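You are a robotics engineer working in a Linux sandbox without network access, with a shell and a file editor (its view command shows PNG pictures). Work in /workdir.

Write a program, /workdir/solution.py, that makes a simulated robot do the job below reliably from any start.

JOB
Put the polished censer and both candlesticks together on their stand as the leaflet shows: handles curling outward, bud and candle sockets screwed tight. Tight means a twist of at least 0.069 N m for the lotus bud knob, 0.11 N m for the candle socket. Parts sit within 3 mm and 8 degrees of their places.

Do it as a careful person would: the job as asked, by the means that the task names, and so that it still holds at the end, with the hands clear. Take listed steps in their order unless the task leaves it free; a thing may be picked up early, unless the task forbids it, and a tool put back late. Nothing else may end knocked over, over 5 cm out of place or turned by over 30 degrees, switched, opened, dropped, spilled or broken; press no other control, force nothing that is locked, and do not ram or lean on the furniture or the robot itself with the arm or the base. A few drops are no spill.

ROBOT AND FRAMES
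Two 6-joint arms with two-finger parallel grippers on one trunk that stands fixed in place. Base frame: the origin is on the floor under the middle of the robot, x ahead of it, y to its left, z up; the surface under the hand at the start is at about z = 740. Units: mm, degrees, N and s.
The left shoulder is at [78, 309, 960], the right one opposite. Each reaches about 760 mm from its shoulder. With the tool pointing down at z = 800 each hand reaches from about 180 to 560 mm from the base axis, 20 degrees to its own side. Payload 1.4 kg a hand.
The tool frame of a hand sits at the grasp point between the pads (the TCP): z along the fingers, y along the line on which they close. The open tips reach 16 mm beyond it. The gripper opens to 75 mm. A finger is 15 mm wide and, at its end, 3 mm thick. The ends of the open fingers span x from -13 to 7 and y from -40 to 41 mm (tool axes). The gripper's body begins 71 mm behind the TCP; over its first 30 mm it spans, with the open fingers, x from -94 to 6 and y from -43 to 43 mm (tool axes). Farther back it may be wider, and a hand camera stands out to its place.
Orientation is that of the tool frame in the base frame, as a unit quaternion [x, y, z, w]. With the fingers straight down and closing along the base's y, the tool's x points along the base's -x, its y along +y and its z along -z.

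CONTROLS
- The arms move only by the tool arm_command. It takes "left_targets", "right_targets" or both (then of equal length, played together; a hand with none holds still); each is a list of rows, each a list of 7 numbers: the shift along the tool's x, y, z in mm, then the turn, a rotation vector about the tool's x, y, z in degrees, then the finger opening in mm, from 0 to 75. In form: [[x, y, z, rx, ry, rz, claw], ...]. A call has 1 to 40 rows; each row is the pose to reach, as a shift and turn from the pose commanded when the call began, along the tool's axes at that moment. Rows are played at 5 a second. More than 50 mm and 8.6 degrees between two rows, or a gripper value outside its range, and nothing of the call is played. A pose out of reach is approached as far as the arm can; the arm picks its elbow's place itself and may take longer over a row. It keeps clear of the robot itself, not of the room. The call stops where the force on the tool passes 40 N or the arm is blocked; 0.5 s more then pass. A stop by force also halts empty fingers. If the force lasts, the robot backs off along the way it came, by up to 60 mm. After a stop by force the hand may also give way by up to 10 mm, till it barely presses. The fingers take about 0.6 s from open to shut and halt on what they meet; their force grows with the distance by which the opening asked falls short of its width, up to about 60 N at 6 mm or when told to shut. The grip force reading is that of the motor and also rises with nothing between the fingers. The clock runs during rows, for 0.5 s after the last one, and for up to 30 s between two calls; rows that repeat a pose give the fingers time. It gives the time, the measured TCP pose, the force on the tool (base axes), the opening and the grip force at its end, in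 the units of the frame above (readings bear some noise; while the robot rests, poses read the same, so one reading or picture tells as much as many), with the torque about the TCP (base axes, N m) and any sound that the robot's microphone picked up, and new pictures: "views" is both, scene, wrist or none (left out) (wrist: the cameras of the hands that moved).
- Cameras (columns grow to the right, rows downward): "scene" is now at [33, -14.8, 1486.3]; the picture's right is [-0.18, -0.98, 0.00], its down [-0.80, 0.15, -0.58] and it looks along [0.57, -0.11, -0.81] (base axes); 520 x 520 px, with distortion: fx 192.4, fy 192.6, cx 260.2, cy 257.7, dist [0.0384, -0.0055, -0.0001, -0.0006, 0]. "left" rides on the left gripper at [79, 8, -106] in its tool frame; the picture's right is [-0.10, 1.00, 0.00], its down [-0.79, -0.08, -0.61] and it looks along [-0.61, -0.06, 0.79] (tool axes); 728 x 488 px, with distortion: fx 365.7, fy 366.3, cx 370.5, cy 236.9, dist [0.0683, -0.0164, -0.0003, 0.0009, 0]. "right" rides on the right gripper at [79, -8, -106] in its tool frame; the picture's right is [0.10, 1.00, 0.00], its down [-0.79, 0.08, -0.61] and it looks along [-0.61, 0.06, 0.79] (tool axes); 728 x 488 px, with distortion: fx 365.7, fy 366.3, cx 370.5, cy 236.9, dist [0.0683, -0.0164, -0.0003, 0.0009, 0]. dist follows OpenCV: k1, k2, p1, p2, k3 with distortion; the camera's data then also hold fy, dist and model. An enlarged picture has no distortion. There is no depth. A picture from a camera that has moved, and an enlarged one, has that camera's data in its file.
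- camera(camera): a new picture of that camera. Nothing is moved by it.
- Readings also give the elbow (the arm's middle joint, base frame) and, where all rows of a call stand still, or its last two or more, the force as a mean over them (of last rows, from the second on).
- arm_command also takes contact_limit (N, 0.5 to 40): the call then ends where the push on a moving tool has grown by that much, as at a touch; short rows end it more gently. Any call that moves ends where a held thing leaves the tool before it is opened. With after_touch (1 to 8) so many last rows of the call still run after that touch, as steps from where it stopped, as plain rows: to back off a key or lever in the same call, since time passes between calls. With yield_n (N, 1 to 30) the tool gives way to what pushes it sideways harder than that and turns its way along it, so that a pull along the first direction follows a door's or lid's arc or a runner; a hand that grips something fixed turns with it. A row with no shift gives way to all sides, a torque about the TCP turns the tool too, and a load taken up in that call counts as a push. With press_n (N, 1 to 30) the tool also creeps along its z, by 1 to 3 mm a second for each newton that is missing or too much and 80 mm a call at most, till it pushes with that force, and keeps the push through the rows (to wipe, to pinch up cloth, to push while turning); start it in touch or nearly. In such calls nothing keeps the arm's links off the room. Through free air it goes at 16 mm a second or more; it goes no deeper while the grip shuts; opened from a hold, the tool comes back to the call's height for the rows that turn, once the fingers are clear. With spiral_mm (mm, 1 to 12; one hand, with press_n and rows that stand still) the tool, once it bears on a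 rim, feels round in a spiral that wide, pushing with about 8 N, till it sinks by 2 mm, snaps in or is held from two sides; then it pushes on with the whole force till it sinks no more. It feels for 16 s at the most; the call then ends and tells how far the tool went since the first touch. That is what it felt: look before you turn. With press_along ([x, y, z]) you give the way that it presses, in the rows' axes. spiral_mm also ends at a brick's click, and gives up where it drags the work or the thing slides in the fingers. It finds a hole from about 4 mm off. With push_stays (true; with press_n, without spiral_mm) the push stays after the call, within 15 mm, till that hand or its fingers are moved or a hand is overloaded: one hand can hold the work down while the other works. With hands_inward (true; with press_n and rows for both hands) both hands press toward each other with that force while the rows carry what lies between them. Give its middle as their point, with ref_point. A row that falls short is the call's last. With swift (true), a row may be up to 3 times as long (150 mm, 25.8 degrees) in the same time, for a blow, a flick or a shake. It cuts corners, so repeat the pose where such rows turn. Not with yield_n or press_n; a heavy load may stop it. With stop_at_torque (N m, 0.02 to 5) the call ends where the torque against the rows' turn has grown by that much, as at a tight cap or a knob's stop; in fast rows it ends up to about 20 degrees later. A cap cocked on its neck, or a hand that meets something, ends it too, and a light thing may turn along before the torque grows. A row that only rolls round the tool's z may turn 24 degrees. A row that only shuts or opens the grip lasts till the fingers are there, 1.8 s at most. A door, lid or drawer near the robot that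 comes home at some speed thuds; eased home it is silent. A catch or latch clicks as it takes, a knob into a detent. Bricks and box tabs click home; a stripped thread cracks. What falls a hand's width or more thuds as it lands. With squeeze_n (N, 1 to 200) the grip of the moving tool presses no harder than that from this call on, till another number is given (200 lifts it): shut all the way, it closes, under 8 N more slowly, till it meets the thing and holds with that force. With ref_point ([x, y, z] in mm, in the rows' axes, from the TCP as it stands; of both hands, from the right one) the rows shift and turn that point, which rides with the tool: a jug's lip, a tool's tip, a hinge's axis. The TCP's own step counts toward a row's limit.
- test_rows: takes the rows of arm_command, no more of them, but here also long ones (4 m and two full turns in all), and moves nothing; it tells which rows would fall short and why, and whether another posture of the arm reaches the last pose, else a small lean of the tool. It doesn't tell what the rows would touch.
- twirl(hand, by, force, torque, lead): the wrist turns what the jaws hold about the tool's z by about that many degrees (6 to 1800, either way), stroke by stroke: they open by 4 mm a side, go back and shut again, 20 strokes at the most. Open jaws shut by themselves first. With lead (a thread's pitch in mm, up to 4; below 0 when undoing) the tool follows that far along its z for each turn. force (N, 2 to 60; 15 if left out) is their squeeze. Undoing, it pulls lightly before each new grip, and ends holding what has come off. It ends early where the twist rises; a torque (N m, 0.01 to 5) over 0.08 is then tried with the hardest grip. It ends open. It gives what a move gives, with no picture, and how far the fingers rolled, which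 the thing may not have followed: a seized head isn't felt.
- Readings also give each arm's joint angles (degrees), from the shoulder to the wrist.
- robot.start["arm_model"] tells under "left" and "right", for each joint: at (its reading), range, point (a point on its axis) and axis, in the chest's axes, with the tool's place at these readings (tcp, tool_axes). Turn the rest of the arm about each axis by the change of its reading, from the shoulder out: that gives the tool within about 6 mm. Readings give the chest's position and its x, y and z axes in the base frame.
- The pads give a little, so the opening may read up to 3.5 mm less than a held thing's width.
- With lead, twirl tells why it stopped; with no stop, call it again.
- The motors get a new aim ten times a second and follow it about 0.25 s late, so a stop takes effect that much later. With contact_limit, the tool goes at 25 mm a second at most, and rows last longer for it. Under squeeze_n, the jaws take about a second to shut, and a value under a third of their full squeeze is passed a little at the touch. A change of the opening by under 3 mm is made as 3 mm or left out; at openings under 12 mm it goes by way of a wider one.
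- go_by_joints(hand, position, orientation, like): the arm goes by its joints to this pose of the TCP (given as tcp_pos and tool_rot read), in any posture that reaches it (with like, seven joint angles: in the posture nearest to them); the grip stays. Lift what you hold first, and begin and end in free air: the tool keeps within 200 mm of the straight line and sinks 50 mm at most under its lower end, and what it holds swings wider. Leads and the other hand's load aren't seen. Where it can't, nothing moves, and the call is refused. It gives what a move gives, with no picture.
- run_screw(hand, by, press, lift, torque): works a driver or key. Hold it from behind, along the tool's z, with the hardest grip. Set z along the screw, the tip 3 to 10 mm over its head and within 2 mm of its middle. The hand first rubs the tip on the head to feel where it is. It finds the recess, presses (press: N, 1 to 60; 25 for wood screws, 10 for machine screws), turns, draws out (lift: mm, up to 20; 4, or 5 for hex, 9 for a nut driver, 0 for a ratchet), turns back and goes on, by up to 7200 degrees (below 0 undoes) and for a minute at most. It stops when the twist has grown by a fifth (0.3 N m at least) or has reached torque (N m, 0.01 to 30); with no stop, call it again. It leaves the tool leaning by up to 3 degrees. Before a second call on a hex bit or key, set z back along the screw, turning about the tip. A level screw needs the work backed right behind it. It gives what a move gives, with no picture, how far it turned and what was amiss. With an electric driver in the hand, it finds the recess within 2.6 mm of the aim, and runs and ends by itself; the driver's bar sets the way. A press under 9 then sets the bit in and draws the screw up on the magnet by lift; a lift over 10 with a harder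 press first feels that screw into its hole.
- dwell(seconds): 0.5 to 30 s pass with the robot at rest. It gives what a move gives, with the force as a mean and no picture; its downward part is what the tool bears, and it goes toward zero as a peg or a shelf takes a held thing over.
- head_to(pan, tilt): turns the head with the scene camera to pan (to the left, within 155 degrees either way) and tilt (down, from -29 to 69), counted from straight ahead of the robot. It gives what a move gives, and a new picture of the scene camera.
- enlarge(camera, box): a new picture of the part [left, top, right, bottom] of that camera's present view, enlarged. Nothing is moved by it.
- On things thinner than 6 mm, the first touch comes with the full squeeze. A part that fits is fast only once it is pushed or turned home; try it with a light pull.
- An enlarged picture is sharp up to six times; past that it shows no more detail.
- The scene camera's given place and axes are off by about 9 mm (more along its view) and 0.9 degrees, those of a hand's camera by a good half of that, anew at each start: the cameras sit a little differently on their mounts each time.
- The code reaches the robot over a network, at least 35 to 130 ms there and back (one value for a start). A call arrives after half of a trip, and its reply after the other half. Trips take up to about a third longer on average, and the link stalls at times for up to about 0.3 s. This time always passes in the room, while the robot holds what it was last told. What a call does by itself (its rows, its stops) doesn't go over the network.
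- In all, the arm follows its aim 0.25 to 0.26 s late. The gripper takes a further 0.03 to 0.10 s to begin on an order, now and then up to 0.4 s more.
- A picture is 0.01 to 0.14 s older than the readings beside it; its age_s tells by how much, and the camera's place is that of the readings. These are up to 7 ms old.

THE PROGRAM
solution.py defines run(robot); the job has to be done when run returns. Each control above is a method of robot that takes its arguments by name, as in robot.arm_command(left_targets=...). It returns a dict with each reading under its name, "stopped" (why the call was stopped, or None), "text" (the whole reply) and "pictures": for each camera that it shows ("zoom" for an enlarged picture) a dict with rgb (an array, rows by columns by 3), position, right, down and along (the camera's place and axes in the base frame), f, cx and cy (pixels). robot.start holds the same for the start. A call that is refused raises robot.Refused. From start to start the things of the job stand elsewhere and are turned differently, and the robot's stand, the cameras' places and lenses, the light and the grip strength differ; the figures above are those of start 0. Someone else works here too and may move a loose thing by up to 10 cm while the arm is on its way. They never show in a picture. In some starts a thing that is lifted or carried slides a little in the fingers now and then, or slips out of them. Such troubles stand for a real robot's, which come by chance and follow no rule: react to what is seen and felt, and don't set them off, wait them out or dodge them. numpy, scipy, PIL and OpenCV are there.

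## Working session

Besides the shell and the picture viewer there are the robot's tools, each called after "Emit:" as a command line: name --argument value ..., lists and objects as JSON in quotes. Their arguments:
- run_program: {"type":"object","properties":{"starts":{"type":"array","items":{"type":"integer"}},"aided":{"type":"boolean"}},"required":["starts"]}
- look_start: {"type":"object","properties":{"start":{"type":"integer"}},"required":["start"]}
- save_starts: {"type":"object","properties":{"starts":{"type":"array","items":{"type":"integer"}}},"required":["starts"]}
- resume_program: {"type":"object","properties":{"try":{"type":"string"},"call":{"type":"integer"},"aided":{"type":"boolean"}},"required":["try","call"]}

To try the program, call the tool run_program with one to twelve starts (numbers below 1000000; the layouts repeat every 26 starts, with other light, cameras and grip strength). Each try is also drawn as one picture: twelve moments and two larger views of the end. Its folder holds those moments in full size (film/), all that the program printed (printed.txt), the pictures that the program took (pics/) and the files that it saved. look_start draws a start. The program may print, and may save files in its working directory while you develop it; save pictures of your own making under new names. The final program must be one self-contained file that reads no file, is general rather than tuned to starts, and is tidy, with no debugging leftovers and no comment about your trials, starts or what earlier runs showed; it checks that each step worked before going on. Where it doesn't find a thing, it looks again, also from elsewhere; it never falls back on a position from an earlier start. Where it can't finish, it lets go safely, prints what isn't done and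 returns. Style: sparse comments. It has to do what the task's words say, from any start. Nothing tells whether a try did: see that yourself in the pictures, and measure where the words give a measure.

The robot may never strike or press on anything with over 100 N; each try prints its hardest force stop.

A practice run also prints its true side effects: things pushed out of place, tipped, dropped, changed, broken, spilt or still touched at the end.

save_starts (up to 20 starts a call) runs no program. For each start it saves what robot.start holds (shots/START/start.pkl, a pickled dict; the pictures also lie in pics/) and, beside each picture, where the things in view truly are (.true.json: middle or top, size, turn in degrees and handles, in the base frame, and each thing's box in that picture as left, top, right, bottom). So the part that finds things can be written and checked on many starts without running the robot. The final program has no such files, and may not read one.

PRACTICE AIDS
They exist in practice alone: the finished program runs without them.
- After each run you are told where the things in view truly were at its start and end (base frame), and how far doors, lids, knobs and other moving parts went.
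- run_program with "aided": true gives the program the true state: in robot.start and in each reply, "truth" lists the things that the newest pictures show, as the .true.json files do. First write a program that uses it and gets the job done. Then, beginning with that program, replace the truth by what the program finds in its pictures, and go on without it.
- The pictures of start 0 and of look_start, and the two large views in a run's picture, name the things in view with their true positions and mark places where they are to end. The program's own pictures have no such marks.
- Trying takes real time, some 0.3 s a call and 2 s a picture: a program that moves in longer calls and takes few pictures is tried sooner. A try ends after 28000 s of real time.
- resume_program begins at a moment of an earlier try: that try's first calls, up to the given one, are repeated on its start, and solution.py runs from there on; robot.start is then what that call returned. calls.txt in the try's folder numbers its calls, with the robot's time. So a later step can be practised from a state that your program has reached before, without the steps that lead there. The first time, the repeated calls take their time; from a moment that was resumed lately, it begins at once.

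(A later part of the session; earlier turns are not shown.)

```bash
cd /workdir && cat src/d_arm.py src/e_world.py
```

```text
# ---------------------------------------------------------------- arms

# Joints: azimuth, shoulder, elbow, wrist pitch, wrist yaw, roll.
LO, HI = np.array([-148, -88, 2, -88, -88, -118]), np.array([148, 118, 175, 88, 88, 118])
STIFFNESS = np.radians([80, 80, 80, 10, 10, 10])
# Friction as degrees of lag: without load, and for each N m that the joint bears.
FRICTION, LOAD_FRICTION = np.array([.34, .28, .2, .53, .62, .62]), np.array([0, .154, .137, .38, .73, .7])
MASS = dict(stand=.5, plinth=.2, bowl=.26, lid=.08, bud=.02, handle=.02, foot=.155, stem=.06, dish=.05, socket=.03)
UPPER, FORE, KINK, WRIST = 264, 252.25, 13.76, 74
TCP, PAD = shift(44, 0, 166.3), np.array([-2.5, 0, 9])
ROOT = {hand: shift(60, 300 * side, 960) for hand, side in SIDE.items()}
WANDER = np.array([.7, .7, .7, .2, .2, .2])


def fk(hand, q):
    q = np.moveaxis(q, -1, 0)
    arm = ROOT[hand] @ rz(q[0]) @ shift(20) @ ry(q[1]) @ shift(z=UPPER) @ ry(q[2] - KINK) @ shift(z=FORE)
    return arm @ ry(q[3] + KINK) @ shift(z=WRIST) @ rx(q[4]) @ rz(q[5]) @ TCP


def ik(hand, T):
    """Joint angles for tool poses; NaN where they are out of reach."""
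    T = inv(ROOT[hand]) @ T @ inv(TCP)
    x, y, z = np.moveaxis(T[..., :3, 3], -1, 0)
    azimuth = np.arctan2(y, x)
    M = rz(-np.degrees(azimuth)) @ T
    pitch = np.arctan2(M[..., 0, 2], M[..., 2, 2]) % (2 * np.pi)
    r, z = np.hypot(x, y) - 20 - WRIST * np.sin(pitch), z - WRIST * np.cos(pitch)
    c = (r * r + z * z - UPPER ** 2 - FORE ** 2) / (2 * UPPER * FORE)
    bend = np.arccos(np.where(abs(c) < 1, c, np.nan))
    shoulder = np.arctan2(r, z) - np.arctan2(FORE * np.sin(bend), UPPER + FORE * c)
    elbow = bend + np.radians(KINK)
    return np.degrees(np.stack([azimuth, shoulder, elbow, pitch - shoulder - elbow,
                                -np.arcsin(M[..., 1, 2].clip(-1, 1)), np.arctan2(M[..., 1, 0], M[..., 1, 1])], -1))


def margin(q):
    return np.nan_to_num(np.minimum(q - LO, HI - q).min(-1), nan=-99)


def rates(function, x):
    """Derivatives of a pose, as nudges."""
    return between(function(x), np.array([function(x + d) for d in np.eye(len(x)) * .01])).T * 100


class Arm:
    """One arm with its friction, its sag and what the pictures have shown about its errors."""

    def __init__(self, robot, hand):
        self.robot, self.hand, self.side = robot, hand, SIDE[hand]
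        self.read(robot.start)
        self.aim, self.opening = self.q, 75
        self.held = self.grip = self.gripped = None
        axes = np.array([[-.0995 * self.side, .995, 0], [-.79, -.079 * self.side, -.608], [-.605, -.0605 * self.side, .794]])
        self.mount = pose([79, 8 * self.side, -106], Rotation.from_matrix(axes.T))
        # Offsets of the joints, of the arm's root and, for the present posture only, of the tool.
        self.errors, self.learnt_at = np.zeros(18), self.q
        self.cov = np.diag(np.r_[1.5, 1, 1, 4, 3, 3, 20, 14, 7, .6, .8, .8, WANDER] ** 2)

    def read(self, reply):
        a, s = reply[f'{self.hand}_joint angles'], -self.side
        q = np.array([s * a[0], a[1], a[3], a[4], s * (a[5] - 90), s * a[6]])
        J = rates(lambda x: fk(self.hand, x), q)[:3]
        miss = reply[f'{self.hand}_tcp_pos'] - fk(self.hand, q)[:3, 3]
        self.q = q + J.T @ np.linalg.solve(J @ J.T + 2 * np.eye(3), miss)
        self.gap, self.reply = reply[f'{self.hand}_finger_gap'], reply

    def true(self, q, errors=None):
        e = self.errors if errors is None else errors
        root = nudge(np.eye(4), e[6:12], ROOT[self.hand][:3, 3])
        return root @ fk(self.hand, q + e[:6]) @ nudge(np.eye(4), e[12:])

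    def solve(self, T):
        e = self.errors
        root = nudge(np.eye(4), e[6:12], ROOT[self.hand][:3, 3])
        return ik(self.hand, inv(root) @ T @ inv(nudge(np.eye(4), e[12:]))) - e[:6]

    @property
    def tool(self):
        return self.true(self.q)

    def bodies(self):
        T = self.tool
        return [Body(PALM_SHAPE, T)] + [Body(S, T @ shift(y=s * self.gap / 2)) for s, S in FINGER_SHAPES.items()]

    def camera(self):
        """The expected pose of the hand's camera, and its covariance."""
        kept = np.r_[np.ones(12), np.full(6, np.exp(-norm(self.q - self.learnt_at) / 25))]
        self.cov = self.cov * np.outer(kept, kept) + np.diag((1 - (kept * .98) ** 2) * np.r_[np.zeros(12), WANDER] ** 2)
        self.errors, self.learnt_at = self.errors * kept, self.q
        self.H = rates(lambda e: self.true(self.q, e) @ self.mount, self.errors)
        return self.tool @ self.mount, self.H @ self.cov @ self.H.T

    def learn(self, T, cov):
        """Takes over the camera's pose and covariance from a fit."""
        expected = self.H @ self.cov @ self.H.T
        gain = self.cov @ self.H.T @ inv(expected)
        for _ in range(3):
            self.errors = self.errors + gain @ between(self.tool @ self.mount, T)
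        self.cov = self.cov - gain @ (expected - cov) @ gain.T

    def fit_mount(self, picture):
        """Finds the camera's place on the hand from the outline of the open fingers."""
        view, found = View(picture), []
        fingers = [Body(Shape([finger_loft(s, self.gap)[1:]], None, step=.8, cell=1, crease=180), np.eye(4))
                   for s in (1, -1)]
        root = Body(Shape([slab([(55, 100, -110), (55, 100, -40)], -42)], None, step=20, cell=1), np.eye(4))
        for x, y in product((-7, 0, 7), repeat=2):
            view.T = self.mount @ shift(x, y)
            fit(view, fingers, [root], spread([4.5] * 3 + [.3] * 3), np.array([18, 10, 6, 4, 2.5, 2]) * view.f / 365)
            found.append((min(f.score for f in fingers), view.T))
        score, T = max(found, key=lambda pair: pair[0])
        if score > .5:
            self.mount = T
        return score > .5

    def drag(self, q):
        """By how much a command has to allow for weight, and for friction."""
        near = np.asarray(q)[..., None, :] + np.vstack([np.zeros(6), np.eye(6) * .1])
        T, upper, fore = fk(self.hand, near), np.radians(near[..., 1]), np.radians(near[..., 1] + near[..., 2] - KINK)
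        own = T[..., 2, :] @ (-44, 0, -110, 1) + 391 * np.cos(upper) + 128 * np.cos(fore)
        load = own * 0
        if self.held:
            load = MASS[self.held.kind] * T[..., 2, :] @ self.grip @ (0, 0, min(self.held.shape.mid[2], 28), 1)
        own, load = ((e[..., 1:] - e[..., :1]) * .00981 / np.radians(.1) for e in (own, load))
        return (.035 * own + load) / STIFFNESS, FRICTION + LOAD_FRICTION * abs(own + load)

    def sync(self):
        """Makes the present pose the commanded one."""
        q, s = (self.q + self.drag(self.q)[0]).clip(LO + 1, HI - 1), -self.side
        T = fk(self.hand, q)
        with suppress(self.robot.Refused):
            self.read(self.robot.go_by_joints(
                hand=self.hand, position=T[:3, 3].tolist(), orientation=Rotation.from_matrix(T[:3, :3]).as_quat().tolist(),
                like=[float(v) for v in (s * q[0], q[1], 0, q[2], q[3], 90 + s * q[4], s * q[5])]))
            self.aim = q

    def play(self, aims, swift=False):
        """Commands these joint angles, one row each."""
        aims = np.array([self.aim, *aims]).clip(LO + .5, HI - .5)
        if np.isnan(aims).any():
            raise Trouble(f'the {self.hand} arm cannot reach that far')
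        step = between(fk(self.hand, aims[:-1]), fk(self.hand, aims[1:])) / (3 if swift else 1)
        n = np.ceil(np.maximum(norm(step[:, :3], axis=1) / 44, norm(step[:, 3:], axis=1) / 8.2) + 1e-9).astype(int)
        aims = np.concatenate([np.linspace(a, b, k + 1)[1:] for a, b, k in zip(aims, aims[1:], n)])
        for i in range(0, len(aims), 40):
            D = inv(fk(self.hand, self.aim)) @ fk(self.hand, aims[i:i + 40])
            rows = np.c_[between(np.eye(4), D), np.full(len(D), self.opening)]
            self.read(self.robot.arm_command(**{f'{self.hand}_targets': rows.tolist()}, swift=swift))
            self.aim = aims[i:i + 40][-1]
            if why := self.reply['stopped']:
                self.aim = self.q
                raise Trouble(f'the {self.hand} arm {why}')

    def follow(self, path, push=0, swift=False):
        """Goes through joint angles, leading each joint by its friction; push is a downward force on the pads."""
        lead, aims = np.zeros(6), []
        steps, pushes = np.diff([self.q, *path], axis=0), np.broadcast_to(push, len(path))
        for q, step, force, sag, friction in zip(path, steps, pushes, *self.drag(path)):
            lead = (lead + 6 * step).clip(-friction, friction)
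            aims.append(q + lead + sag + (force * self.pushing(q) if force else 0))
        self.play(aims, swift)
        if abs(self.q - path[-1]).max() > 8:
            raise Trouble(f'the {self.hand} arm did not get to its goal')

    def pushing(self, q):
        """How far the commands have to lie beyond the joints for each newton of downward push."""
        return -np.degrees(rates(lambda x: self.true(x) @ shift(*PAD), q)[2]) / 1000 / STIFFNESS

    def rest(self, rows):
        self.play([self.q + self.drag(self.q)[0]] * rows)

    def solve_by(self, joints, T, offset):
        """Joint angles that bring a frame on the tool to T, its place before all, by these joints alone."""
        q, weight = self.q.copy(), np.array([10, 10, 10, 1, 1, 1])
        for _ in range(3):
            J = rates(lambda x: self.true(x) @ offset, q)[:, joints] * weight[:, None]
            q[joints] += np.linalg.lstsq(J, between(self.true(q) @ offset, T) * weight, rcond=None)[0]
        return q

    def line_up(self, T, offset, tolerance, twist=2):
        """Sets the arm so that the shoulder alone will take a frame on the tool to T.

        Shoulder and elbow make no fine steps; the other joints do, by short pulses past their friction.
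        """
        boost, way = np.zeros(6), np.zeros(6)
        for attempt in range(14):
            q = self.solve_by([0, 1, 3, 4, 5], T, offset)
            coarse = (abs(q - self.q) > [.25, 9, 9, 9, 9, twist]) & (attempt < 5)
            if not coarse.any():
                q = self.solve_by([1, 3, 4], T, offset)
            miss = (q - self.q) * [1, 0, 0, 1, 1, 1]
            wide = abs(miss) * norm(rates(lambda x: self.true(x) @ offset, q)[:3], axis=0)
            if not coarse.any() and norm(wide) < tolerance * max(1, attempt / 7):
                return True
            moving = coarse | ((wide > .6 * tolerance) & [False, False, False, True, True, False])
            boost = np.where(np.sign(miss) == way, boost, -.12)
            before, way, (sag, friction) = self.q, np.sign(miss), self.drag(self.q)
            pulse = moving * (miss + way * (friction + boost))
            self.play([before + sag + pulse] * 2 + [before + sag + moving * miss])
            boost += moving * (.1 + .4 * abs(miss)).clip(0, .25) * ((self.q - before) * way < .4 * abs(miss))
        return False

    def lower(self, T, offset, pushes=2):
        """Lowers a frame on the tool to the height of T by the shoulder; returns how far it stays above."""
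        down = np.eye(6)[1]
        rate = -rates(lambda x: self.true(x) @ offset, self.q)[2, 1]

        def above():
            return (self.tool @ offset - T)[2, 3]

        self.follow(self.q + np.outer([.4, .7, .9, 1, 1], down) * above() / rate)
        for _ in range(pushes):
            if above() > 1:
                self.play([self.aim + down * min(above() / rate, .35)] * 2)
        return above()

    def fingers(self, opening, rows=4):
        self.opening = float(np.clip(opening, 0, 75))
        self.rest(rows)
# ---------------------------------------------------------------- the work place

def finger_hull():
    z = np.r_[16, 14:-51:-4.]
    back = np.interp(z, [-50, -38, -13, 14, 16], [-95, -59, -29, -9.1, -4.6])
    front, outer = (np.interp(z, FINGER[:, 0], FINGER[:, i]) for i in (2, 4))
    grow = .06 * (16 - z)
    sides = np.full_like(z, 3.5), np.maximum(outer + 2 + grow, 4)
    return np.concatenate([np.c_[x, y, z] for x in (back - grow, (back + front) / 2, front + grow) for y in sides])


def box_hull(*spans):
    X = np.stack(np.meshgrid(*[np.linspace(a, b, int((b - a) / 22) + 2) for a, b in spans]), -1).reshape(-1, 3)
    return X[((X == X.min(0)) | (X == X.max(0))).any(1)]


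FINGER_HULL = finger_hull()
HAND_HULL = np.r_[box_hull((-97, 8), (-50, 50), (-101, -71)), box_hull((-84, -4), (-40, 40), (-210, -120)),
                  box_hull((62, 95), (-22, 22), (-122, -92)), box_hull((10, 50), (-15, 15), (-130, -110))]


def clear_of_robot(hand, q, room):
    """Whether the hand keeps off the robot's pedestal, mast and shoulders."""
    x, y, z = np.moveaxis(apply(fk(hand, q), np.r_[HAND_HULL[::3], [(0, 40, 16), (0, -40, 16)]]), -1, 0)
    shoulder = norm([x - 60, abs(y) - 300, np.maximum(z - 1000, 0)], axis=0)
    return (((x > 178 + room) | (z > 885 + room)) & (x > 30) & (shoulder > 105 + room)).all(-1)


class Relief:
    """The height of whatever stands on the table."""
    CELL, CORNER, SIZE = 2, np.array([-200, -1000]), np.array([700, 1000])

    def __init__(self, things):
        height = np.full(self.SIZE, TABLE, np.float32)
        for thing in things:
            X = apply(thing.T, thing.shape.skin)
            if thing.kind == 'leaflet':
                X = np.concatenate([X + d for d in product((-10, -6, 6, 10), (-10, -6, 6, 10), [10])])
            np.maximum.at(height, self.cells(X), X[:, 2])
        self.fine = cv2.dilate(height, np.ones((3, 3)))
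        self.bare = cv2.erode(self.fine, np.ones((3, 3)))
        self.coarse = cv2.dilate(height, cv2.getStructuringElement(cv2.MORPH_ELLIPSE, (15, 15)))

    def cells(self, X):
        at = ((X[..., :2] - self.CORNER) / self.CELL).astype(np.int32).clip(0, self.SIZE - 1)
        return at[..., 0], at[..., 1]

    def above(self, X, height):
        return (X[..., 2] - height[self.cells(X)]).min(-1)

    def under_fingers(self, tools, gap, slack=False):
        X = FINGER_HULL + np.multiply.outer(gap, [[0, .5, 0]])
        return self.above(apply(tools, np.concatenate([X, X * [1, -1, 1]], -2)), self.bare if slack else self.fine)

    def under_hand(self, tools):
        return self.above(apply(tools, HAND_HULL), self.coarse)


def parked(arm):
    return np.array([62. * arm.side, 0, 105, 70, 0, 0])


class Bench:
    """The things on the table, and the two arms that look at them and move among them."""

    def __init__(self, robot):
        self.robot, self.things, self.rng = robot, [], np.random.default_rng(0)
        self.arms = [Arm(robot, hand) for hand in SIDE]
        self.scene_error, self.top = None, None
        self.setbacks, self.lost_at = 0, np.array([450, 0, TABLE])

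    def all(self, kind):
        return [t for t in self.things if t.kind == kind]

    def relief(self, without=()):
        return Relief([t for t in self.things if t not in without and all(t is not a.held for a in self.arms)])

    def on_top(self, X, border):
        return all(cv2.pointPolygonTest(self.top, (float(x), float(y)), True) > border for x, y in X[:, :2])

    def carry(self, thing, T):
        """Puts a thing at T, together with all that rests on it."""
        change = T @ inv(thing.T)
        for other in self.things:
            if thing in other.chain():
                other.T = change @ other.T

    def missing(self, *kinds):
        return [kind for kind in kinds if len(self.all(kind)) < NEEDED[kind]]

    def forget(self, thing):
        self.lost_at = thing.centre
        self.things = [t for t in self.things if thing not in t.chain()]

    # ------------------------------------------------------------ moving

    def travel(self, arm, goal):
        """Goes to these joint angles over everything on the table."""
        self.park(*[other for other in self.arms if other is not arm])
        self.swing(arm, goal)

    def swing(self, arm, goal):
        relief = self.relief()
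        X = FINGER_HULL + [0, arm.gap / 2, 0]
        X = np.r_[X, X * [1, -1, 1], HAND_HULL]
        if arm.held:
            X = np.r_[X, apply(arm.grip, arm.held.shape.rough)]
        near = norm(between(arm.tool, arm.true(goal)) * [1, 1, 0, 2, 2, 2]) < 25
        for level in range(760, 1200, 15):
            via = []
            for q in arm.q, goal:
                rise = max(0, level - apply(arm.true(q), X)[:, 2].min())
                high = arm.solve(shift(z=rise) @ arm.true(q))
                if margin(high) < 0 or high[2] < min(q[2], 30) - .1:
                    high = (q + np.array([0, -1, 0, 1, 0, 0]) * rise / 7).clip(LO + 2, HI - 2)
                via.append(high)
            if near or relief.above(apply(arm.true(np.linspace(*via, 60)), X), relief.coarse).min() > 22:
                break
        corners = np.array([arm.q, *via, goal])
        steps = between(arm.true(corners[:-1]), arm.true(corners[1:]))
        effort = np.max([norm(steps[:, :3], axis=1) / 32, norm(steps[:, 3:], axis=1) / 6.5,
                         abs(np.diff(corners, axis=0)).max(1) / 6.5], 0) * [1.6, 1, 1.6] + 1e-3
        at = np.r_[0, np.cumsum(effort)]
        n = int(at[-1]) + 4
        pace = np.cumsum(np.minimum(np.minimum(np.arange(n) + 1, n - np.arange(n)), 4) ** 1.5)
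        arm.follow(np.array([np.interp(pace / pace[-1] * at[-1], at, joint) for joint in corners.T]).T)
        arm.sync()

    def slide(self, arm, T, step=8):
        """Moves the tool along a straight line, slowing down at its end."""
        start = arm.tool
        d = between(start, T)
        n = int(max(norm(d[:3]), 2 * norm(d[3:])) / step * 1.5) + 2
        path = arm.solve(np.array([nudge(start, d * u) for u in 1 - np.linspace(1, 0, n + 1)[1:] ** 1.6]))
        if margin(path).min() < 0:
            raise Trouble(f'the {arm.hand} arm cannot reach that far')
        arm.follow(path)

    def withdraw(self, arm, rise):
        if margin(arm.solve(shift(z=np.linspace(0, rise, 6)) @ arm.tool)).min() > .5:
            self.slide(arm, shift(z=rise) @ arm.tool, 12)
        else:
            up = np.array([0, -1, 0, 1, 0, 0]) * rise / 7
            arm.follow(np.linspace(arm.q, (arm.q + up).clip(LO + 1, HI - 1), int(rise / 10) + 3)[1:])

    def park(self, *arms):
        for arm in arms:
            if norm(arm.q - parked(arm)) > 10:
                self.swing(arm, parked(arm))

    # ------------------------------------------------------------ looking

    def scene_view(self):
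        whole = View(self.robot.head_to(pan=0, tilt=55)['pictures']['scene'])
        u = whole.project(np.array([(x, y, TABLE) for x in (170, 930) for y in (-620, 620)]))
        lo, hi = np.maximum(u.min(0), 0), np.minimum(u.max(0), whole.size)
        cuts = [np.linspace(a, b, int((b - a) / whole.f / .5) + 2) for a, b in zip(lo, hi)]
        boxes_ = [[max(x0 - 3, 0), max(y0 - 3, 0), x1 + 3, y1 + 3] for (x0, x1), (y0, y1) in
                  product(*[zip(c, c[1:]) for c in cuts])]
        return View(stitch([self.robot.enlarge(camera='scene', box=[min(int(v), 520) for v in box])['pictures']['zoom']
                            for box in boxes_]))

    def survey(self):
        """Checks the known things with the scene camera and looks for the missing ones."""
        self.park(*self.arms)
        view = self.scene_view()
        given = view.T
        if self.scene_error is None:
            self.things = find(view, [])
            cov, scatter = spread([6, 6, 9, .9, .9, .9]), 15
        else:
            view.T, cov, scatter = given @ self.scene_error, spread([2, 2, 2, .2, .2, .2]), 2
        known = [t for t in self.things if t.kind != 'leaflet']
        for thing in known:
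            thing.cov = None if thing.base else level_cov(scatter, 3)
        fit(view, known, self.all('leaflet'), cov, (8, 4, 3, 3))
        self.scene_error = inv(given) @ view.T
        for thing in known:
            if thing.home and thing.base:
                self.inspect(view, thing)
            elif thing.seen > 30 and not present(thing):
                self.follow_up(view, thing)
        self.things += find(view, self.things)
        blue = cv2.morphologyEx(view.mask('table'), cv2.MORPH_OPEN, np.ones((25, 25)))
        corners = [view.on_level(u, TABLE)[:2] for u in cv2.convexHull(cv2.findNonZero(blue))[:, 0]]
        self.top = np.array(corners, np.float32)
        return view

    def inspect(self, view, thing):
        """Checks that the uppermost part of a stack is still there, and fully down."""
        free = Body(thing.shape, thing.T, spread([.4, .4, 3, 2, 2, 2]))
        fit(view, [free], [t for t in self.things if t is not thing], reach=(10, 6, 3, 2))
        note('inspect', thing.kind, round(thing.seen), thing.score, thing.contrast, free.score, between(thing.T, free.T).round(1))
        if thing.seen > 100 and not any(t.base is thing for t in self.things):
            if not present(free, .25):
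                self.forget(thing)
            elif (free.T - thing.T)[2, 3] > 2.8 and free.score > thing.score + .1:
                thing.T, thing.home = free.T, False

    def follow_up(self, view, thing):
        """Forgets a thing that has gone, unless it is found nearby with its load."""
        group = [t for t in self.things if thing in t.chain()]
        others = [t for t in self.things if t not in group]
        if len(group) > 1:
            d = search(view, group, others, level_cov(45, 12), thing.centre, self.rng)
            self.carry(thing, nudge(thing.T, d, thing.centre))
            thing.cov = level_cov(5, 3)
            fit(view, group, others, reach=(10, 5, 3))
        if not present(thing):
            self.forget(thing)

    def look(self, arm, sought=None):
        """Takes a picture and fits the camera and the things to it; the sought thing may be farther off."""
        T, cov = arm.camera()
        view = View(self.robot.camera(camera=arm.hand)['pictures'][arm.hand], T)
        hand = arm.bodies()
        if arm.held:
            arm.held.T = arm.tool @ arm.grip
            hand.append(arm.held)
        things = [t for t in self.things if t is not arm.held and t.kind != 'leaflet']
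        for thing in things:
            thing.score = thing.seen = thing.contrast = 0
        things = [t for t in things if len(outline(view, t, [], 20, view.f * .1).u)]
        view.trusted = False
        if not things:
            return view
        ahead = np.array([T[:3, 3] + 200 * T[:3, 2]])
        J = pixel_rates(view, Outline(ahead[[0, 0]], None, np.eye(2), None, None), T[:3, 3])
        if np.sqrt(np.diag(J @ cov @ J.T).max()) > view.f / 70:
            view.T = nudge(T, -search(view, things, hand, cov, T[:3, 3], self.rng))
        before = {t: t.T for t in things}
        for thing in things:
            thing.cov = level_cov(*PLAY.get(thing.kind, (.25, 1)) if thing.base else (1.3, 1.2))
        for body in hand:
            body.T = view.T @ inv(T) @ body.T
        if sought in things and not sought.base:
            sought.cov = level_cov(2.5, 8 if tilt(sought.T) > 30 else 2)
            others = [t for t in things + hand if t is not sought]
            d = search(view, [sought], others, sought.cov, sought.centre, self.rng)
            sought.T = nudge(sought.T, d, sought.centre)
        cov = fit(view, things, hand + self.all('leaflet'), cov, np.array([14, 8, 4, 2.5, 2]) * (view.f / 365) ** .8)
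        view.trusted = sum(t.seen * (t.score + .25 * t.contrast - .47) for t in things) > 20
        for thing in things:
            if not (view.trusted and (thing.base or present(thing))):
                thing.T = before[thing]
        if view.trusted:
            arm.learn(view.T, cov[:6, :6])
        view.T = arm.tool @ arm.mount
        return view

    def look_at_held(self, arm, view):
        """Fits the held thing to the picture; it may have slid in the fingers."""
        thing, tool = arm.held, arm.tool
        others = [t for t in self.things if t is not thing] + arm.bodies()
        reach = np.array([14, 8, 4, 2, 1]) * (view.f / view.local(thing.centre)[2] / 2.6) ** .5 + 1
        pivot = np.eye(6)
        pivot[:3, 3:] = np.radians(np.cross(apply(tool, arm.grip[:3, 3]) - apply(tool, PAD), np.eye(3)))

        def fitted(sunk, pitch, cov):
            body = Body(thing.shape, shift(z=-sunk) @ tool @ slipped(0, 0, pitch) @ arm.gripped, pivot @ cov @ pivot.T)
            fit(view, [body], others, reach=reach)
            body.worth = body.seen * (body.score - .3)
            return body

        best = fitted(0, 0, spread((.9, .4, .9, 1, 1.5, 1), tool))
        sliding = spread((1, .4, 1, 1.5, 4, 1.5), tool) + spread((0, 0, 3, 0, 0, 0))
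        slid = max((fitted(*slip, sliding) for slip in SLIPS[:1 if best.score > .5 else None]), key=lambda b: b.worth)
        note('fits', best.worth, best.score, between(arm.gripped, inv(tool) @ best.T).round(1), slid.worth, slid.score, between(arm.gripped, inv(tool) @ slid.T).round(1))
        if slid.seen > 110 and slid.worth > 1.25 * best.worth + 12:
            best, arm.gripped = slid, inv(tool) @ slid.T
        thing.T, arm.grip = best.T, inv(tool) @ best.T
        return best.score > .3 or best.seen < 110

    def calibrate(self, arm):
        """Looks at the table from several postures till the arm's errors are known."""
        centre = np.median([t.centre for t in self.things], 0) - ROOT[arm.hand][:3, 3]
        toward, mounted, good = np.degrees(np.arctan2(centre[1], centre[0])), False, 0
        relief = self.relief()
        for swing, reach, height, heading, lean in ((0, 240, 940, 0, 0), (12, 330, 910, -35, 8), (-8, 330, 900, 40, 8),
                                                    (5, 400, 890, 0, 22), (25, 260, 920, -20, 0),
                                                    (-20, 260, 930, 20, -5), (0, 200, 980, 0, -8)):
            T = shift(*ROOT[arm.hand][:2, 3]) @ rz(toward + swing * arm.side) @ shift(reach, 0, height)
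            T = T @ rz(heading * arm.side) @ ry(180 - lean)
            if margin(arm.solve(T)) > 2 and min(relief.under_fingers(T, 75), relief.under_hand(T)) > 40:
                self.travel(arm, arm.solve(T))
                if not mounted:
                    mounted = arm.fit_mount(self.robot.enlarge(camera=arm.hand, box=[170, 130, 560, 390])['pictures']['zoom'])
                good += mounted and self.look(arm).trusted
                if good == 4:
                    break
        if good < 2:
            raise Trouble(f'the {arm.hand} arm could not be calibrated')

    def hunt(self, kind):
        """Looks over the table with the hands' cameras till no thing of this kind is missing."""
        spots = sorted(product((300, 470, 640), range(-400, 401, 200)), key=lambda spot: norm(spot - self.lost_at[:2]))
        for i, (x, y) in enumerate([self.lost_at[:2]] * 4 + spots):
            arm = self.arms[i % 2 if i < 4 else int(y < 0)]
            toward, relief = np.degrees(np.arctan2(y - 300 * arm.side, x - 60)), self.relief()
            for lean, far in product((-25, -10, 5, 20)[::1 if i < 2 else -1], (290, 350)):
                camera = rz(toward + self.rng.uniform(-40, 40)) @ ry(180 - lean) @ arm.mount
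                T = shift(x, y, TABLE) @ shift(*-camera[:3, 3]) @ camera @ shift(0, .25 * far, -far) @ inv(arm.mount)
                if (margin(arm.solve(T)) > 4 and clear_of_robot(arm.hand, arm.solve(T), 15)
                        and min(relief.under_fingers(T, 75), relief.under_hand(T)) > 40):
                    arm.opening = 75
                    self.travel(arm, arm.solve(T))
                    self.things += find(self.look(arm), self.things, arm.bodies())
                    break
            if not self.missing(kind):
                return
        raise Trouble(f'a {kind} cannot be found')


# How far a part may have sunk and turned between the pads.
SLIPS = list(product((0, 5, 10), (0, -10, 10)))
PLAY = {'plinth': (.3, .6), 'bowl': (.5, 1.2), 'lid': (.4, 1), 'foot': (.45, 1), 'handle': (.6, 3)}


def slipped(x, z, pitch):
    """A change of a thing's place between the pads."""
    return shift(*PAD + (x, 0, z)) @ ry(pitch) @ shift(*-PAD)


def present(thing, bar=.55):
    return thing.score + .5 * thing.contrast > bar
```

```bash
cd /workdir && cat src/f_plan.py
```

```text
# ---------------------------------------------------------------- choosing grasps

# For each part: how low the fingertips reach on it, and its width for each heading of the hand.
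GRASPS = {'stand': (20.3, {-90: 52, 90: 52}), 'plinth': (15.5, {0: 48, 90: 66}),
          'bowl': (58.5, dict.fromkeys(range(0, 180, 15), 54)), 'lid': (7, {0: 56}), 'bud': (3.5, {0: 21}),
          'handle': (22, {0: 6, 180: 6, 90: 14, -90: 14}), 'foot': (42, {0: 6}), 'stem': (22, {0: 24}), 'dish': (3.5, {0: 56}),
          'socket': (8, {0: 22})}
WALL = shift(62.5)
KEEP_OFF = dict(foot=85, bowl=75, block=75, leaflet=0)
FINGERTIP = np.array([(6.1, 0, 14), (3.8, 0, 16), (-4.6, 0, 16), (-9.1, 0, 14)])
LAID = ROLLING | {'handle'}
SPARE, STOPOVER, EDGEWISE = 14, 5, 2


def symmetries(kind, step=15):
    return rz(np.arange(0, 360, step if kind in ROUND else 360 if kind == 'handle' else 180))


@cache
def grasps(kind):
    """Tool poses in the part's frame, by grasp and symmetric copy, and each grasp's width."""
    floor, widths = GRASPS[kind]
    found = []
    for heading, lean in product(widths, range(-135, 140, 5)):
        edgewise = kind == 'handle' and heading % 180 > 0
        least = {'stand': -10, 'foot': -55}.get(kind, -35)
        if not (abs(lean) > 30 if edgewise else kind in ROLLING or least <= lean < 70):
            continue
        # The fingertips must not reach past the side on which the part may be lying.
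        G = ry(180 - lean) @ shift(*-PAD)
        tip, way = apply(G, FINGERTIP), np.sign(lean) * (edgewise or kind in ROLLING and abs(lean) > 25)
        back = way * max((way * tip[:, 0]).max() - (1.2 if edgewise else 7.3), 0)
        G = rz(heading) @ shift(-back, 0, floor - 5 * edgewise - tip[:, 2].min()) @ G
        found.append((WALL @ G if kind == 'stand' else G, widths[heading]))
    for a, b in product((0, 5, 10), (90, -90)) if kind in SCREWED else ():
        found.append((shift(*SHAPES[kind].mid) @ rz(a) @ rx(b) @ shift(*-PAD - (1, 0, 2.5)), SHAPES[kind].hi[2]))
    return symmetries(kind) @ np.array([G for G, _ in found])[:, None], np.array([width for _, width in found])


def lean_of(tools):
    return np.degrees(np.arctan2(-tools[..., 2, 0], -tools[..., 2, 2]))


def steep(tools, slack):
    return (tools[..., 2, 2] < -.4 + .04 * slack) & (abs(tools[..., 2, 1]) < .3 + .05 * slack)


def tool_costs(arm, tools, width, relief, rise, slack=False):
    """How awkward each tool pose is to reach from above; infinite where it cannot be done.

    Plans keep a reserve, which slack frees once the part is in the hand.
    """
    costs = np.full(tools.shape[:-2], np.inf)
    at = np.nonzero(steep(tools, slack))
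    T, width = tools[at], np.broadcast_to(width, costs.shape)[at]
    q = arm.solve(np.array([T, shift(z=rise) @ T]))
    room, bend = margin(q).min(0), np.nan_to_num(q[..., 2]).min(0) - KINK
    ok = (room > 5 - 3 * slack) & (bend > 16 - 6 * slack)
    T, q, width, at = T[ok], q[0, ok], width[ok], tuple(i[ok] for i in at)
    cost = ((np.maximum(14 - room[ok], 0) / 6) ** 2 + (np.maximum(50 - bend[ok], 0) / 18) ** 2 + (q[:, 4] / 50) ** 2
            + (q[:, 5] / 110) ** 2 + ((lean_of(T) - 12) / 30) ** 2 + (T[:, 2, 1] / .2) ** 2)
    for i in np.array_split(np.arange(len(T)), 1 + len(T) // 1000) if len(T) else ():
        shut, opened, wide = (relief.under_fingers(T[i], gap, slack) for gap in
                              (width[i], np.minimum(width[i] + SPARE, 75), width[i] + SPARE + 10))
        hand = relief.under_hand(T[i])
        clear = (np.minimum(shut, opened) > 1.5 - 1.5 * slack) & (hand > 8 - 4 * slack)
        clear &= clear_of_robot(arm.hand, q[i], 10 - 10 * slack)
        cost[i] += np.where(clear, (np.maximum(25 - hand, 0) / 12) ** 2 + 2 * (wide < 1.5), np.inf)
    costs[at] = cost
    return costs


def headroom(kind, T):
    """How far above its grasp the hand is clear of a part."""
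    shape = SHAPES[kind]
    return max(25, .7 * shape.radius) if (tilt(T) > 30).any() else shape.hi[2] - GRASPS[kind][0] + 16


def site_costs(bench, kind, T, relief, rise=None):
    """Costs of a part at T, or at each of several like poses, by arm, grasp and copy."""
    G, widths = grasps(kind)
    tools, rise = T[..., None, None, :, :] @ G, rise or headroom(kind, T)
    costs = np.stack([tool_costs(arm, tools, widths[:, None], relief, rise) for arm in bench.arms], -3)
    if kind == 'handle':
        costs += EDGEWISE * (widths[:, None] > 6)
    return costs + .4 * bench.setbacks * bench.rng.random(costs.shape[-3:])


def for_turning(costs):
    """Costs of the copies of a grasp as the middle of a stroke."""
    return np.mean([np.roll(costs, k, -1) for k in range(-2, 3)], 0)


def free_places(bench, kind, relief, barred, lying):
    """Poses in which a part could be set down on the table."""
    shape, places = SHAPES[kind], []
    radius = norm(shape.corners[:, :2], axis=1).max() + 12
    disc = radius * np.array([(0, 0, 0)] + [(r * np.cos(a), r * np.sin(a), 0) for r in (.5, 1) for a in np.arange(12) * .52])
    for x, y in product(np.arange(150, 600, 30), np.arange(-540, 541, 30)):
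        X = disc + (x, y, TABLE)
        if relief.above(X, relief.coarse) > -1 and bench.on_top(X[:1], radius + 45) and not barred(kind, X[0]):
            places.append(shift(x, y))
    sides = FALLEN[kind][:1 if kind in ROUND else 2] if lying else [np.eye(4)]
    ways = [rz(a) @ side for side in sides for a in range(0, 360 if lying or kind not in ROUND else 1, 30)]
    poses = [resting(kind, P @ R @ shift(*-shape.mid)) for P in places for R in ways]
    return np.array([poses[i] for i in bench.rng.permutation(len(poses))[:160]]).reshape(-1, 4, 4)


def landings(arm, kind, grip, width, places, relief, slack=False):
    """Tool poses that set a held part down, by place, spin and slant, with their costs.

    A part that rights itself may be let go a little aslant, and any part a little above the table.
    """
    slants = np.arange(-15, 16, 5) if kind in ROLLING | {'foot'} else np.zeros(1)
    tools = (places[:, None] @ symmetries(kind) @ inv(grip) @ shift(*PAD))[:, :, None] @ ry(slants) @ shift(*-PAD)
    costs = np.full(tools.shape[:3], np.inf)
    at = np.nonzero(steep(tools, slack))
    low = apply(tools[at] @ grip, SHAPES[kind].corners[::3])[..., 2].min(-1)
    lift = (low + 2.5 - apply(tools[at], FINGERTIP)[..., 2].min(-1)).clip(0, 3)
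    tools[at] = shift(z=TABLE - low + lift) @ tools[at]
    costs[at] = tool_costs(arm, tools[at], width, relief, 25, slack) + .3 * (slants[at[2]] / 5) ** 2 + .2 * lift
    return tools, costs


def seat_costs(bench, kind, seat):
    costs = site_costs(bench, kind, seat.pose, bench.relief(), seat.depth + 25)
    if kind in SCREWED:
        costs = np.where(grasps(kind)[0][..., 2, 2] < -.72, for_turning(costs), np.inf)
    return 2 * costs.min(-1)


def near(stands, reserve=15):
    """A test of whether a part is in the way of a stand at one of these poses."""
    def barred(kind, X):
        local = abs(apply(inv(stands), X[None])[..., 0, :2])
        return (local < SHAPES['stand'].hi[:2] + KEEP_OFF.get(kind, 55) + reserve).all(-1).any()
    return barred


def relief_at_turn(bench, thing):
    """The table as it will be when it is this part's turn, without the part."""
    built = bench.all('stand')
    for kind, (base, places, _) in STEPS.items():
        built += [Thing(kind, t.T @ T) for t in built if t.kind == base for T in places]
        if kind == thing.kind:
            break
    used = {t.kind for t in built} - {thing.kind}
    return Relief(built + [t for t in bench.things if t is not thing and t.kind not in used])


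Move = namedtuple('Move', 'cost arm tool width places onward', defaults=(None, None))


def route(bench, thing, goal, barred, stopover=True):
    """The first move of the best way to take a part to a goal, given as costs by arm and grasp.

    Without a goal, any place will do from which it can be taken later, upright if possible.
    """
    kind, relief = thing.kind, bench.relief([thing])
    start = site_costs(bench, kind, thing.T, relief)
    G, widths = grasps(kind)
    take = start.min(-1)

    def move(a, g, cost, *stop):
        return Move(take[a, g] + cost, bench.arms[a], G[g, start[a, g].argmin()], widths[g], *stop)

    total = take + (np.inf if goal is None else goal)
    a, g = np.unravel_index(total.argmin(), total.shape)
    best = move(a, g, np.inf if goal is None else goal[a, g])
    if best.cost < STOPOVER + 2 or not stopover:
        return best
    if kind == 'handle' and goal is not None:
        seats = [s for s in handle_stations(bench.things) if occupant(bench.things, s) in (None, thing)]
        there = site_costs(bench, kind, np.array([s.pose for s in seats]).reshape(-1, 4, 4), relief).min(-1)
        onward = STOPOVER + (there + goal).min((1, 2))
        hops = STOPOVER + (there[:, None] + there).min((2, 3))
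        for _ in range(2):
            onward = np.minimum(onward, (hops + onward).min(1, initial=np.inf))
        for seat, costs in zip(seats, there + onward[:, None, None]):
            a, g = np.unravel_index((take + costs).argmin(), take.shape)
            best = min(best, move(a, g, costs[a, g], seat), key=lambda m: m.cost)
        goal = np.minimum(goal, (there + onward[:, None, None]).min(0, initial=np.inf))
    for lying in [False] * (kind != 'handle') + [True] * (kind in LAID):
        if lying and (best.cost < 2 * STOPOVER + 5 or kind == 'handle' and thing.base):
            break
        places = free_places(bench, kind, relief, barred, lying)
        there = site_costs(bench, kind, places, relief_at_turn(bench, thing) if goal is None else relief).min(-1)
        if lying and kind in ROLLING:
            raising = abs(G[:, 0, 2, 2] + np.cos(np.radians(45))) < .05
            onward = 2 * STOPOVER + 4 + np.where(raising, there, np.inf).min((1, 2))
        else:
            onward = STOPOVER + (there + (0 if goal is None else goal)).min((1, 2))
        onward += norm(places[:, :2, 3] - thing.T[:2, 3], axis=1) / 250
        places, onward = (x[np.argsort(onward)[:60]] for x in (places, onward))
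        for a, g in zip(*np.nonzero(take < best.cost - onward.min(initial=np.inf))):
            costs = landings(bench.arms[a], kind, inv(G[g, 0]), widths[g], places, relief)[1].min((1, 2)) + onward
            best = min(best, move(a, g, costs.min(), places, onward), key=lambda m: m.cost)
    return best


def next_move(bench, kind):
    """The part of this kind to take next, its move and the seat that it is meant for."""
    barred = near(bench.all('stand')[0].T)
    for seat in open_seats(bench.things, kind):
        goal = seat_costs(bench, kind, seat)
        loose = [t for t in bench.all(kind) if not t.home and occupant(bench.things, seat) in (None, t)]
        for stopover in False, True:
            moves = {t: route(bench, t, goal, barred, stopover) for t in loose}
            thing = min(moves, key=lambda t: moves[t].cost, default=None)
            if thing and moves[thing].cost < (np.inf if stopover else STOPOVER + 2):
                return thing, moves[thing], seat
    raise Trouble(f'no {kind} is within reach')


def rehearse(bench):
    """The cost of the hardest step, were the set built with the stand where it is."""
    trial, worst = copy(bench), 0
    trial.things = [t for t in bench.things if t.home or t.kind in ('block', 'leaflet', 'handle')]
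    for kind in STEPS:
        while seats := open_seats(trial.things, kind):
            seat = seats[0]
            cost = seat_costs(trial, kind, seat).min()
            if kind == 'handle' and any(not t.home for t in trial.all(kind)):
                try:
                    thing, move, seat = next_move(trial, kind)
                except Trouble:
                    return np.inf
                trial.things.remove(thing)
                cost = move.cost - 2 * STOPOVER
            part, worst = Thing(kind, seat.pose), max(worst, cost)
            part.base, part.home = seat.base, True
            trial.things.append(part)
    return worst


def stand_move(bench):
    """The next move toward a place for the stand at which each handle goes straight into its ear."""
    stand = bench.all('stand')[0]
    start = site_costs(bench, 'stand', stand.T, bench.relief([stand]))
    if np.isinf(start.min()):
        raise Trouble('the stand cannot be gripped')
    fixed = Relief([t for t in bench.things if t.kind in ('block', 'leaflet') or t.base])
    grid = product(range(340, 540, 20), range(-160, 161, 20), range(0, 180, 12))
    places = np.array([shift(x, y, TABLE) @ rz(a) for x, y, a in grid])
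    plan = stand.shape.rough * [1.1, 1.35, 0]
    places = places[[bench.on_top(apply(T, stand.shape.corners[:4]), 25)
                     and fixed.above(apply(T, plan), fixed.coarse) > -1 for T in places]]

    def costs(kind, T, rise=None):
        return site_costs(bench, kind, places @ T, fixed, rise).min(-1)

    take = np.min([site_costs(bench, 'handle', t.T, bench.relief([t])).min(-1) for t in bench.all('handle')], 0)
    total = sum((take.clip(0, 30) + 2 * costs('handle', shift(z=34) @ T, 60)).min((1, 2)) for T in STEPS['handle'][1])
    far = np.maximum(norm((places - stand.T)[:, :2, 3], axis=1) / 45, abs(wrap(yaw(places) - yaw(stand.T), 180)) / 27)
    total += 4 * (far > 1) + .2 * far
    for thing in loose_parts(bench):
        total += [3 * near(T, 0)(thing.kind, thing.centre) for T in places]
    total = total[:, None, None] + start.min(-1) + costs('stand', np.eye(4))
    best = np.argsort(total.min((1, 2)))[:80]
    places, total = places[best], total[best]
    total += sum(costs('foot', shift(z=95) @ T, 30).min((1, 2)) for T in STEPS['foot'][1])[:, None, None]
    if np.isinf(total.min(initial=np.inf)):
        raise Trouble('there is no better place for the stand')
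    i, a, g = np.unravel_index(total.argmin(), total.shape)
    blocking = [t for t in loose_parts(bench) if near(places[i], 0)(t.kind, t.centre)]
    if blocking:
        return clear_away(bench, blocking, near(np.array([stand.T, places[i]])))
    G, widths = grasps('stand')
    return stand, Move(total.min(), bench.arms[a], G[g, start[a, g].argmin()], widths[g], places[[i]], 0), None


def loose_parts(bench):
    return [t for t in bench.things if t.kind in STEPS and not t.base]


def clear_away(bench, things, barred):
    moves = {t: route(bench, t, None, barred) for t in things}
    thing = min(moves, key=lambda t: moves[t].cost, default=None)
    if not thing or np.isinf(moves[thing].cost):
        raise Trouble('nothing can be cleared away')
    return thing, moves[thing], None


def hemmed_in(bench):
    """The loose parts that will be hard to get at once the set has grown beside them."""
    def cost(thing, relief):
        return site_costs(bench, thing.kind, thing.T, relief).min()

    return [t for t in loose_parts(bench) if t.lifts < 2 and near(bench.all('stand')[0].T, 120)(t.kind, t.centre)
            and cost(t, relief_at_turn(bench, t)) > cost(t, bench.relief([t])) + 8]


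def with_room(bench, plan, *kinds):
    """The planned move or, where loose parts hinder it, a move that clears one of them away."""
    def without(things):
        trial = copy(bench)
        trial.things = [t for t in bench.things if t not in things]
        return plan(trial, *kinds)

    with suppress(Trouble):
        return without([])
    hindering = [t for t in loose_parts(bench) if t.kind not in kinds]
    spot, by_stand = without(hindering)[0].centre, near(bench.all('stand')[0].T)
    for thing in sorted(hindering, key=lambda t: -norm(t.centre - spot)):
        if len(hindering) > 1:
            with suppress(Trouble):
                without(set(hindering) - {thing})
                hindering.remove(thing)
    return clear_away(bench, hindering, lambda kind, X: by_stand(kind, X) or norm(X - spot) < 190)
```

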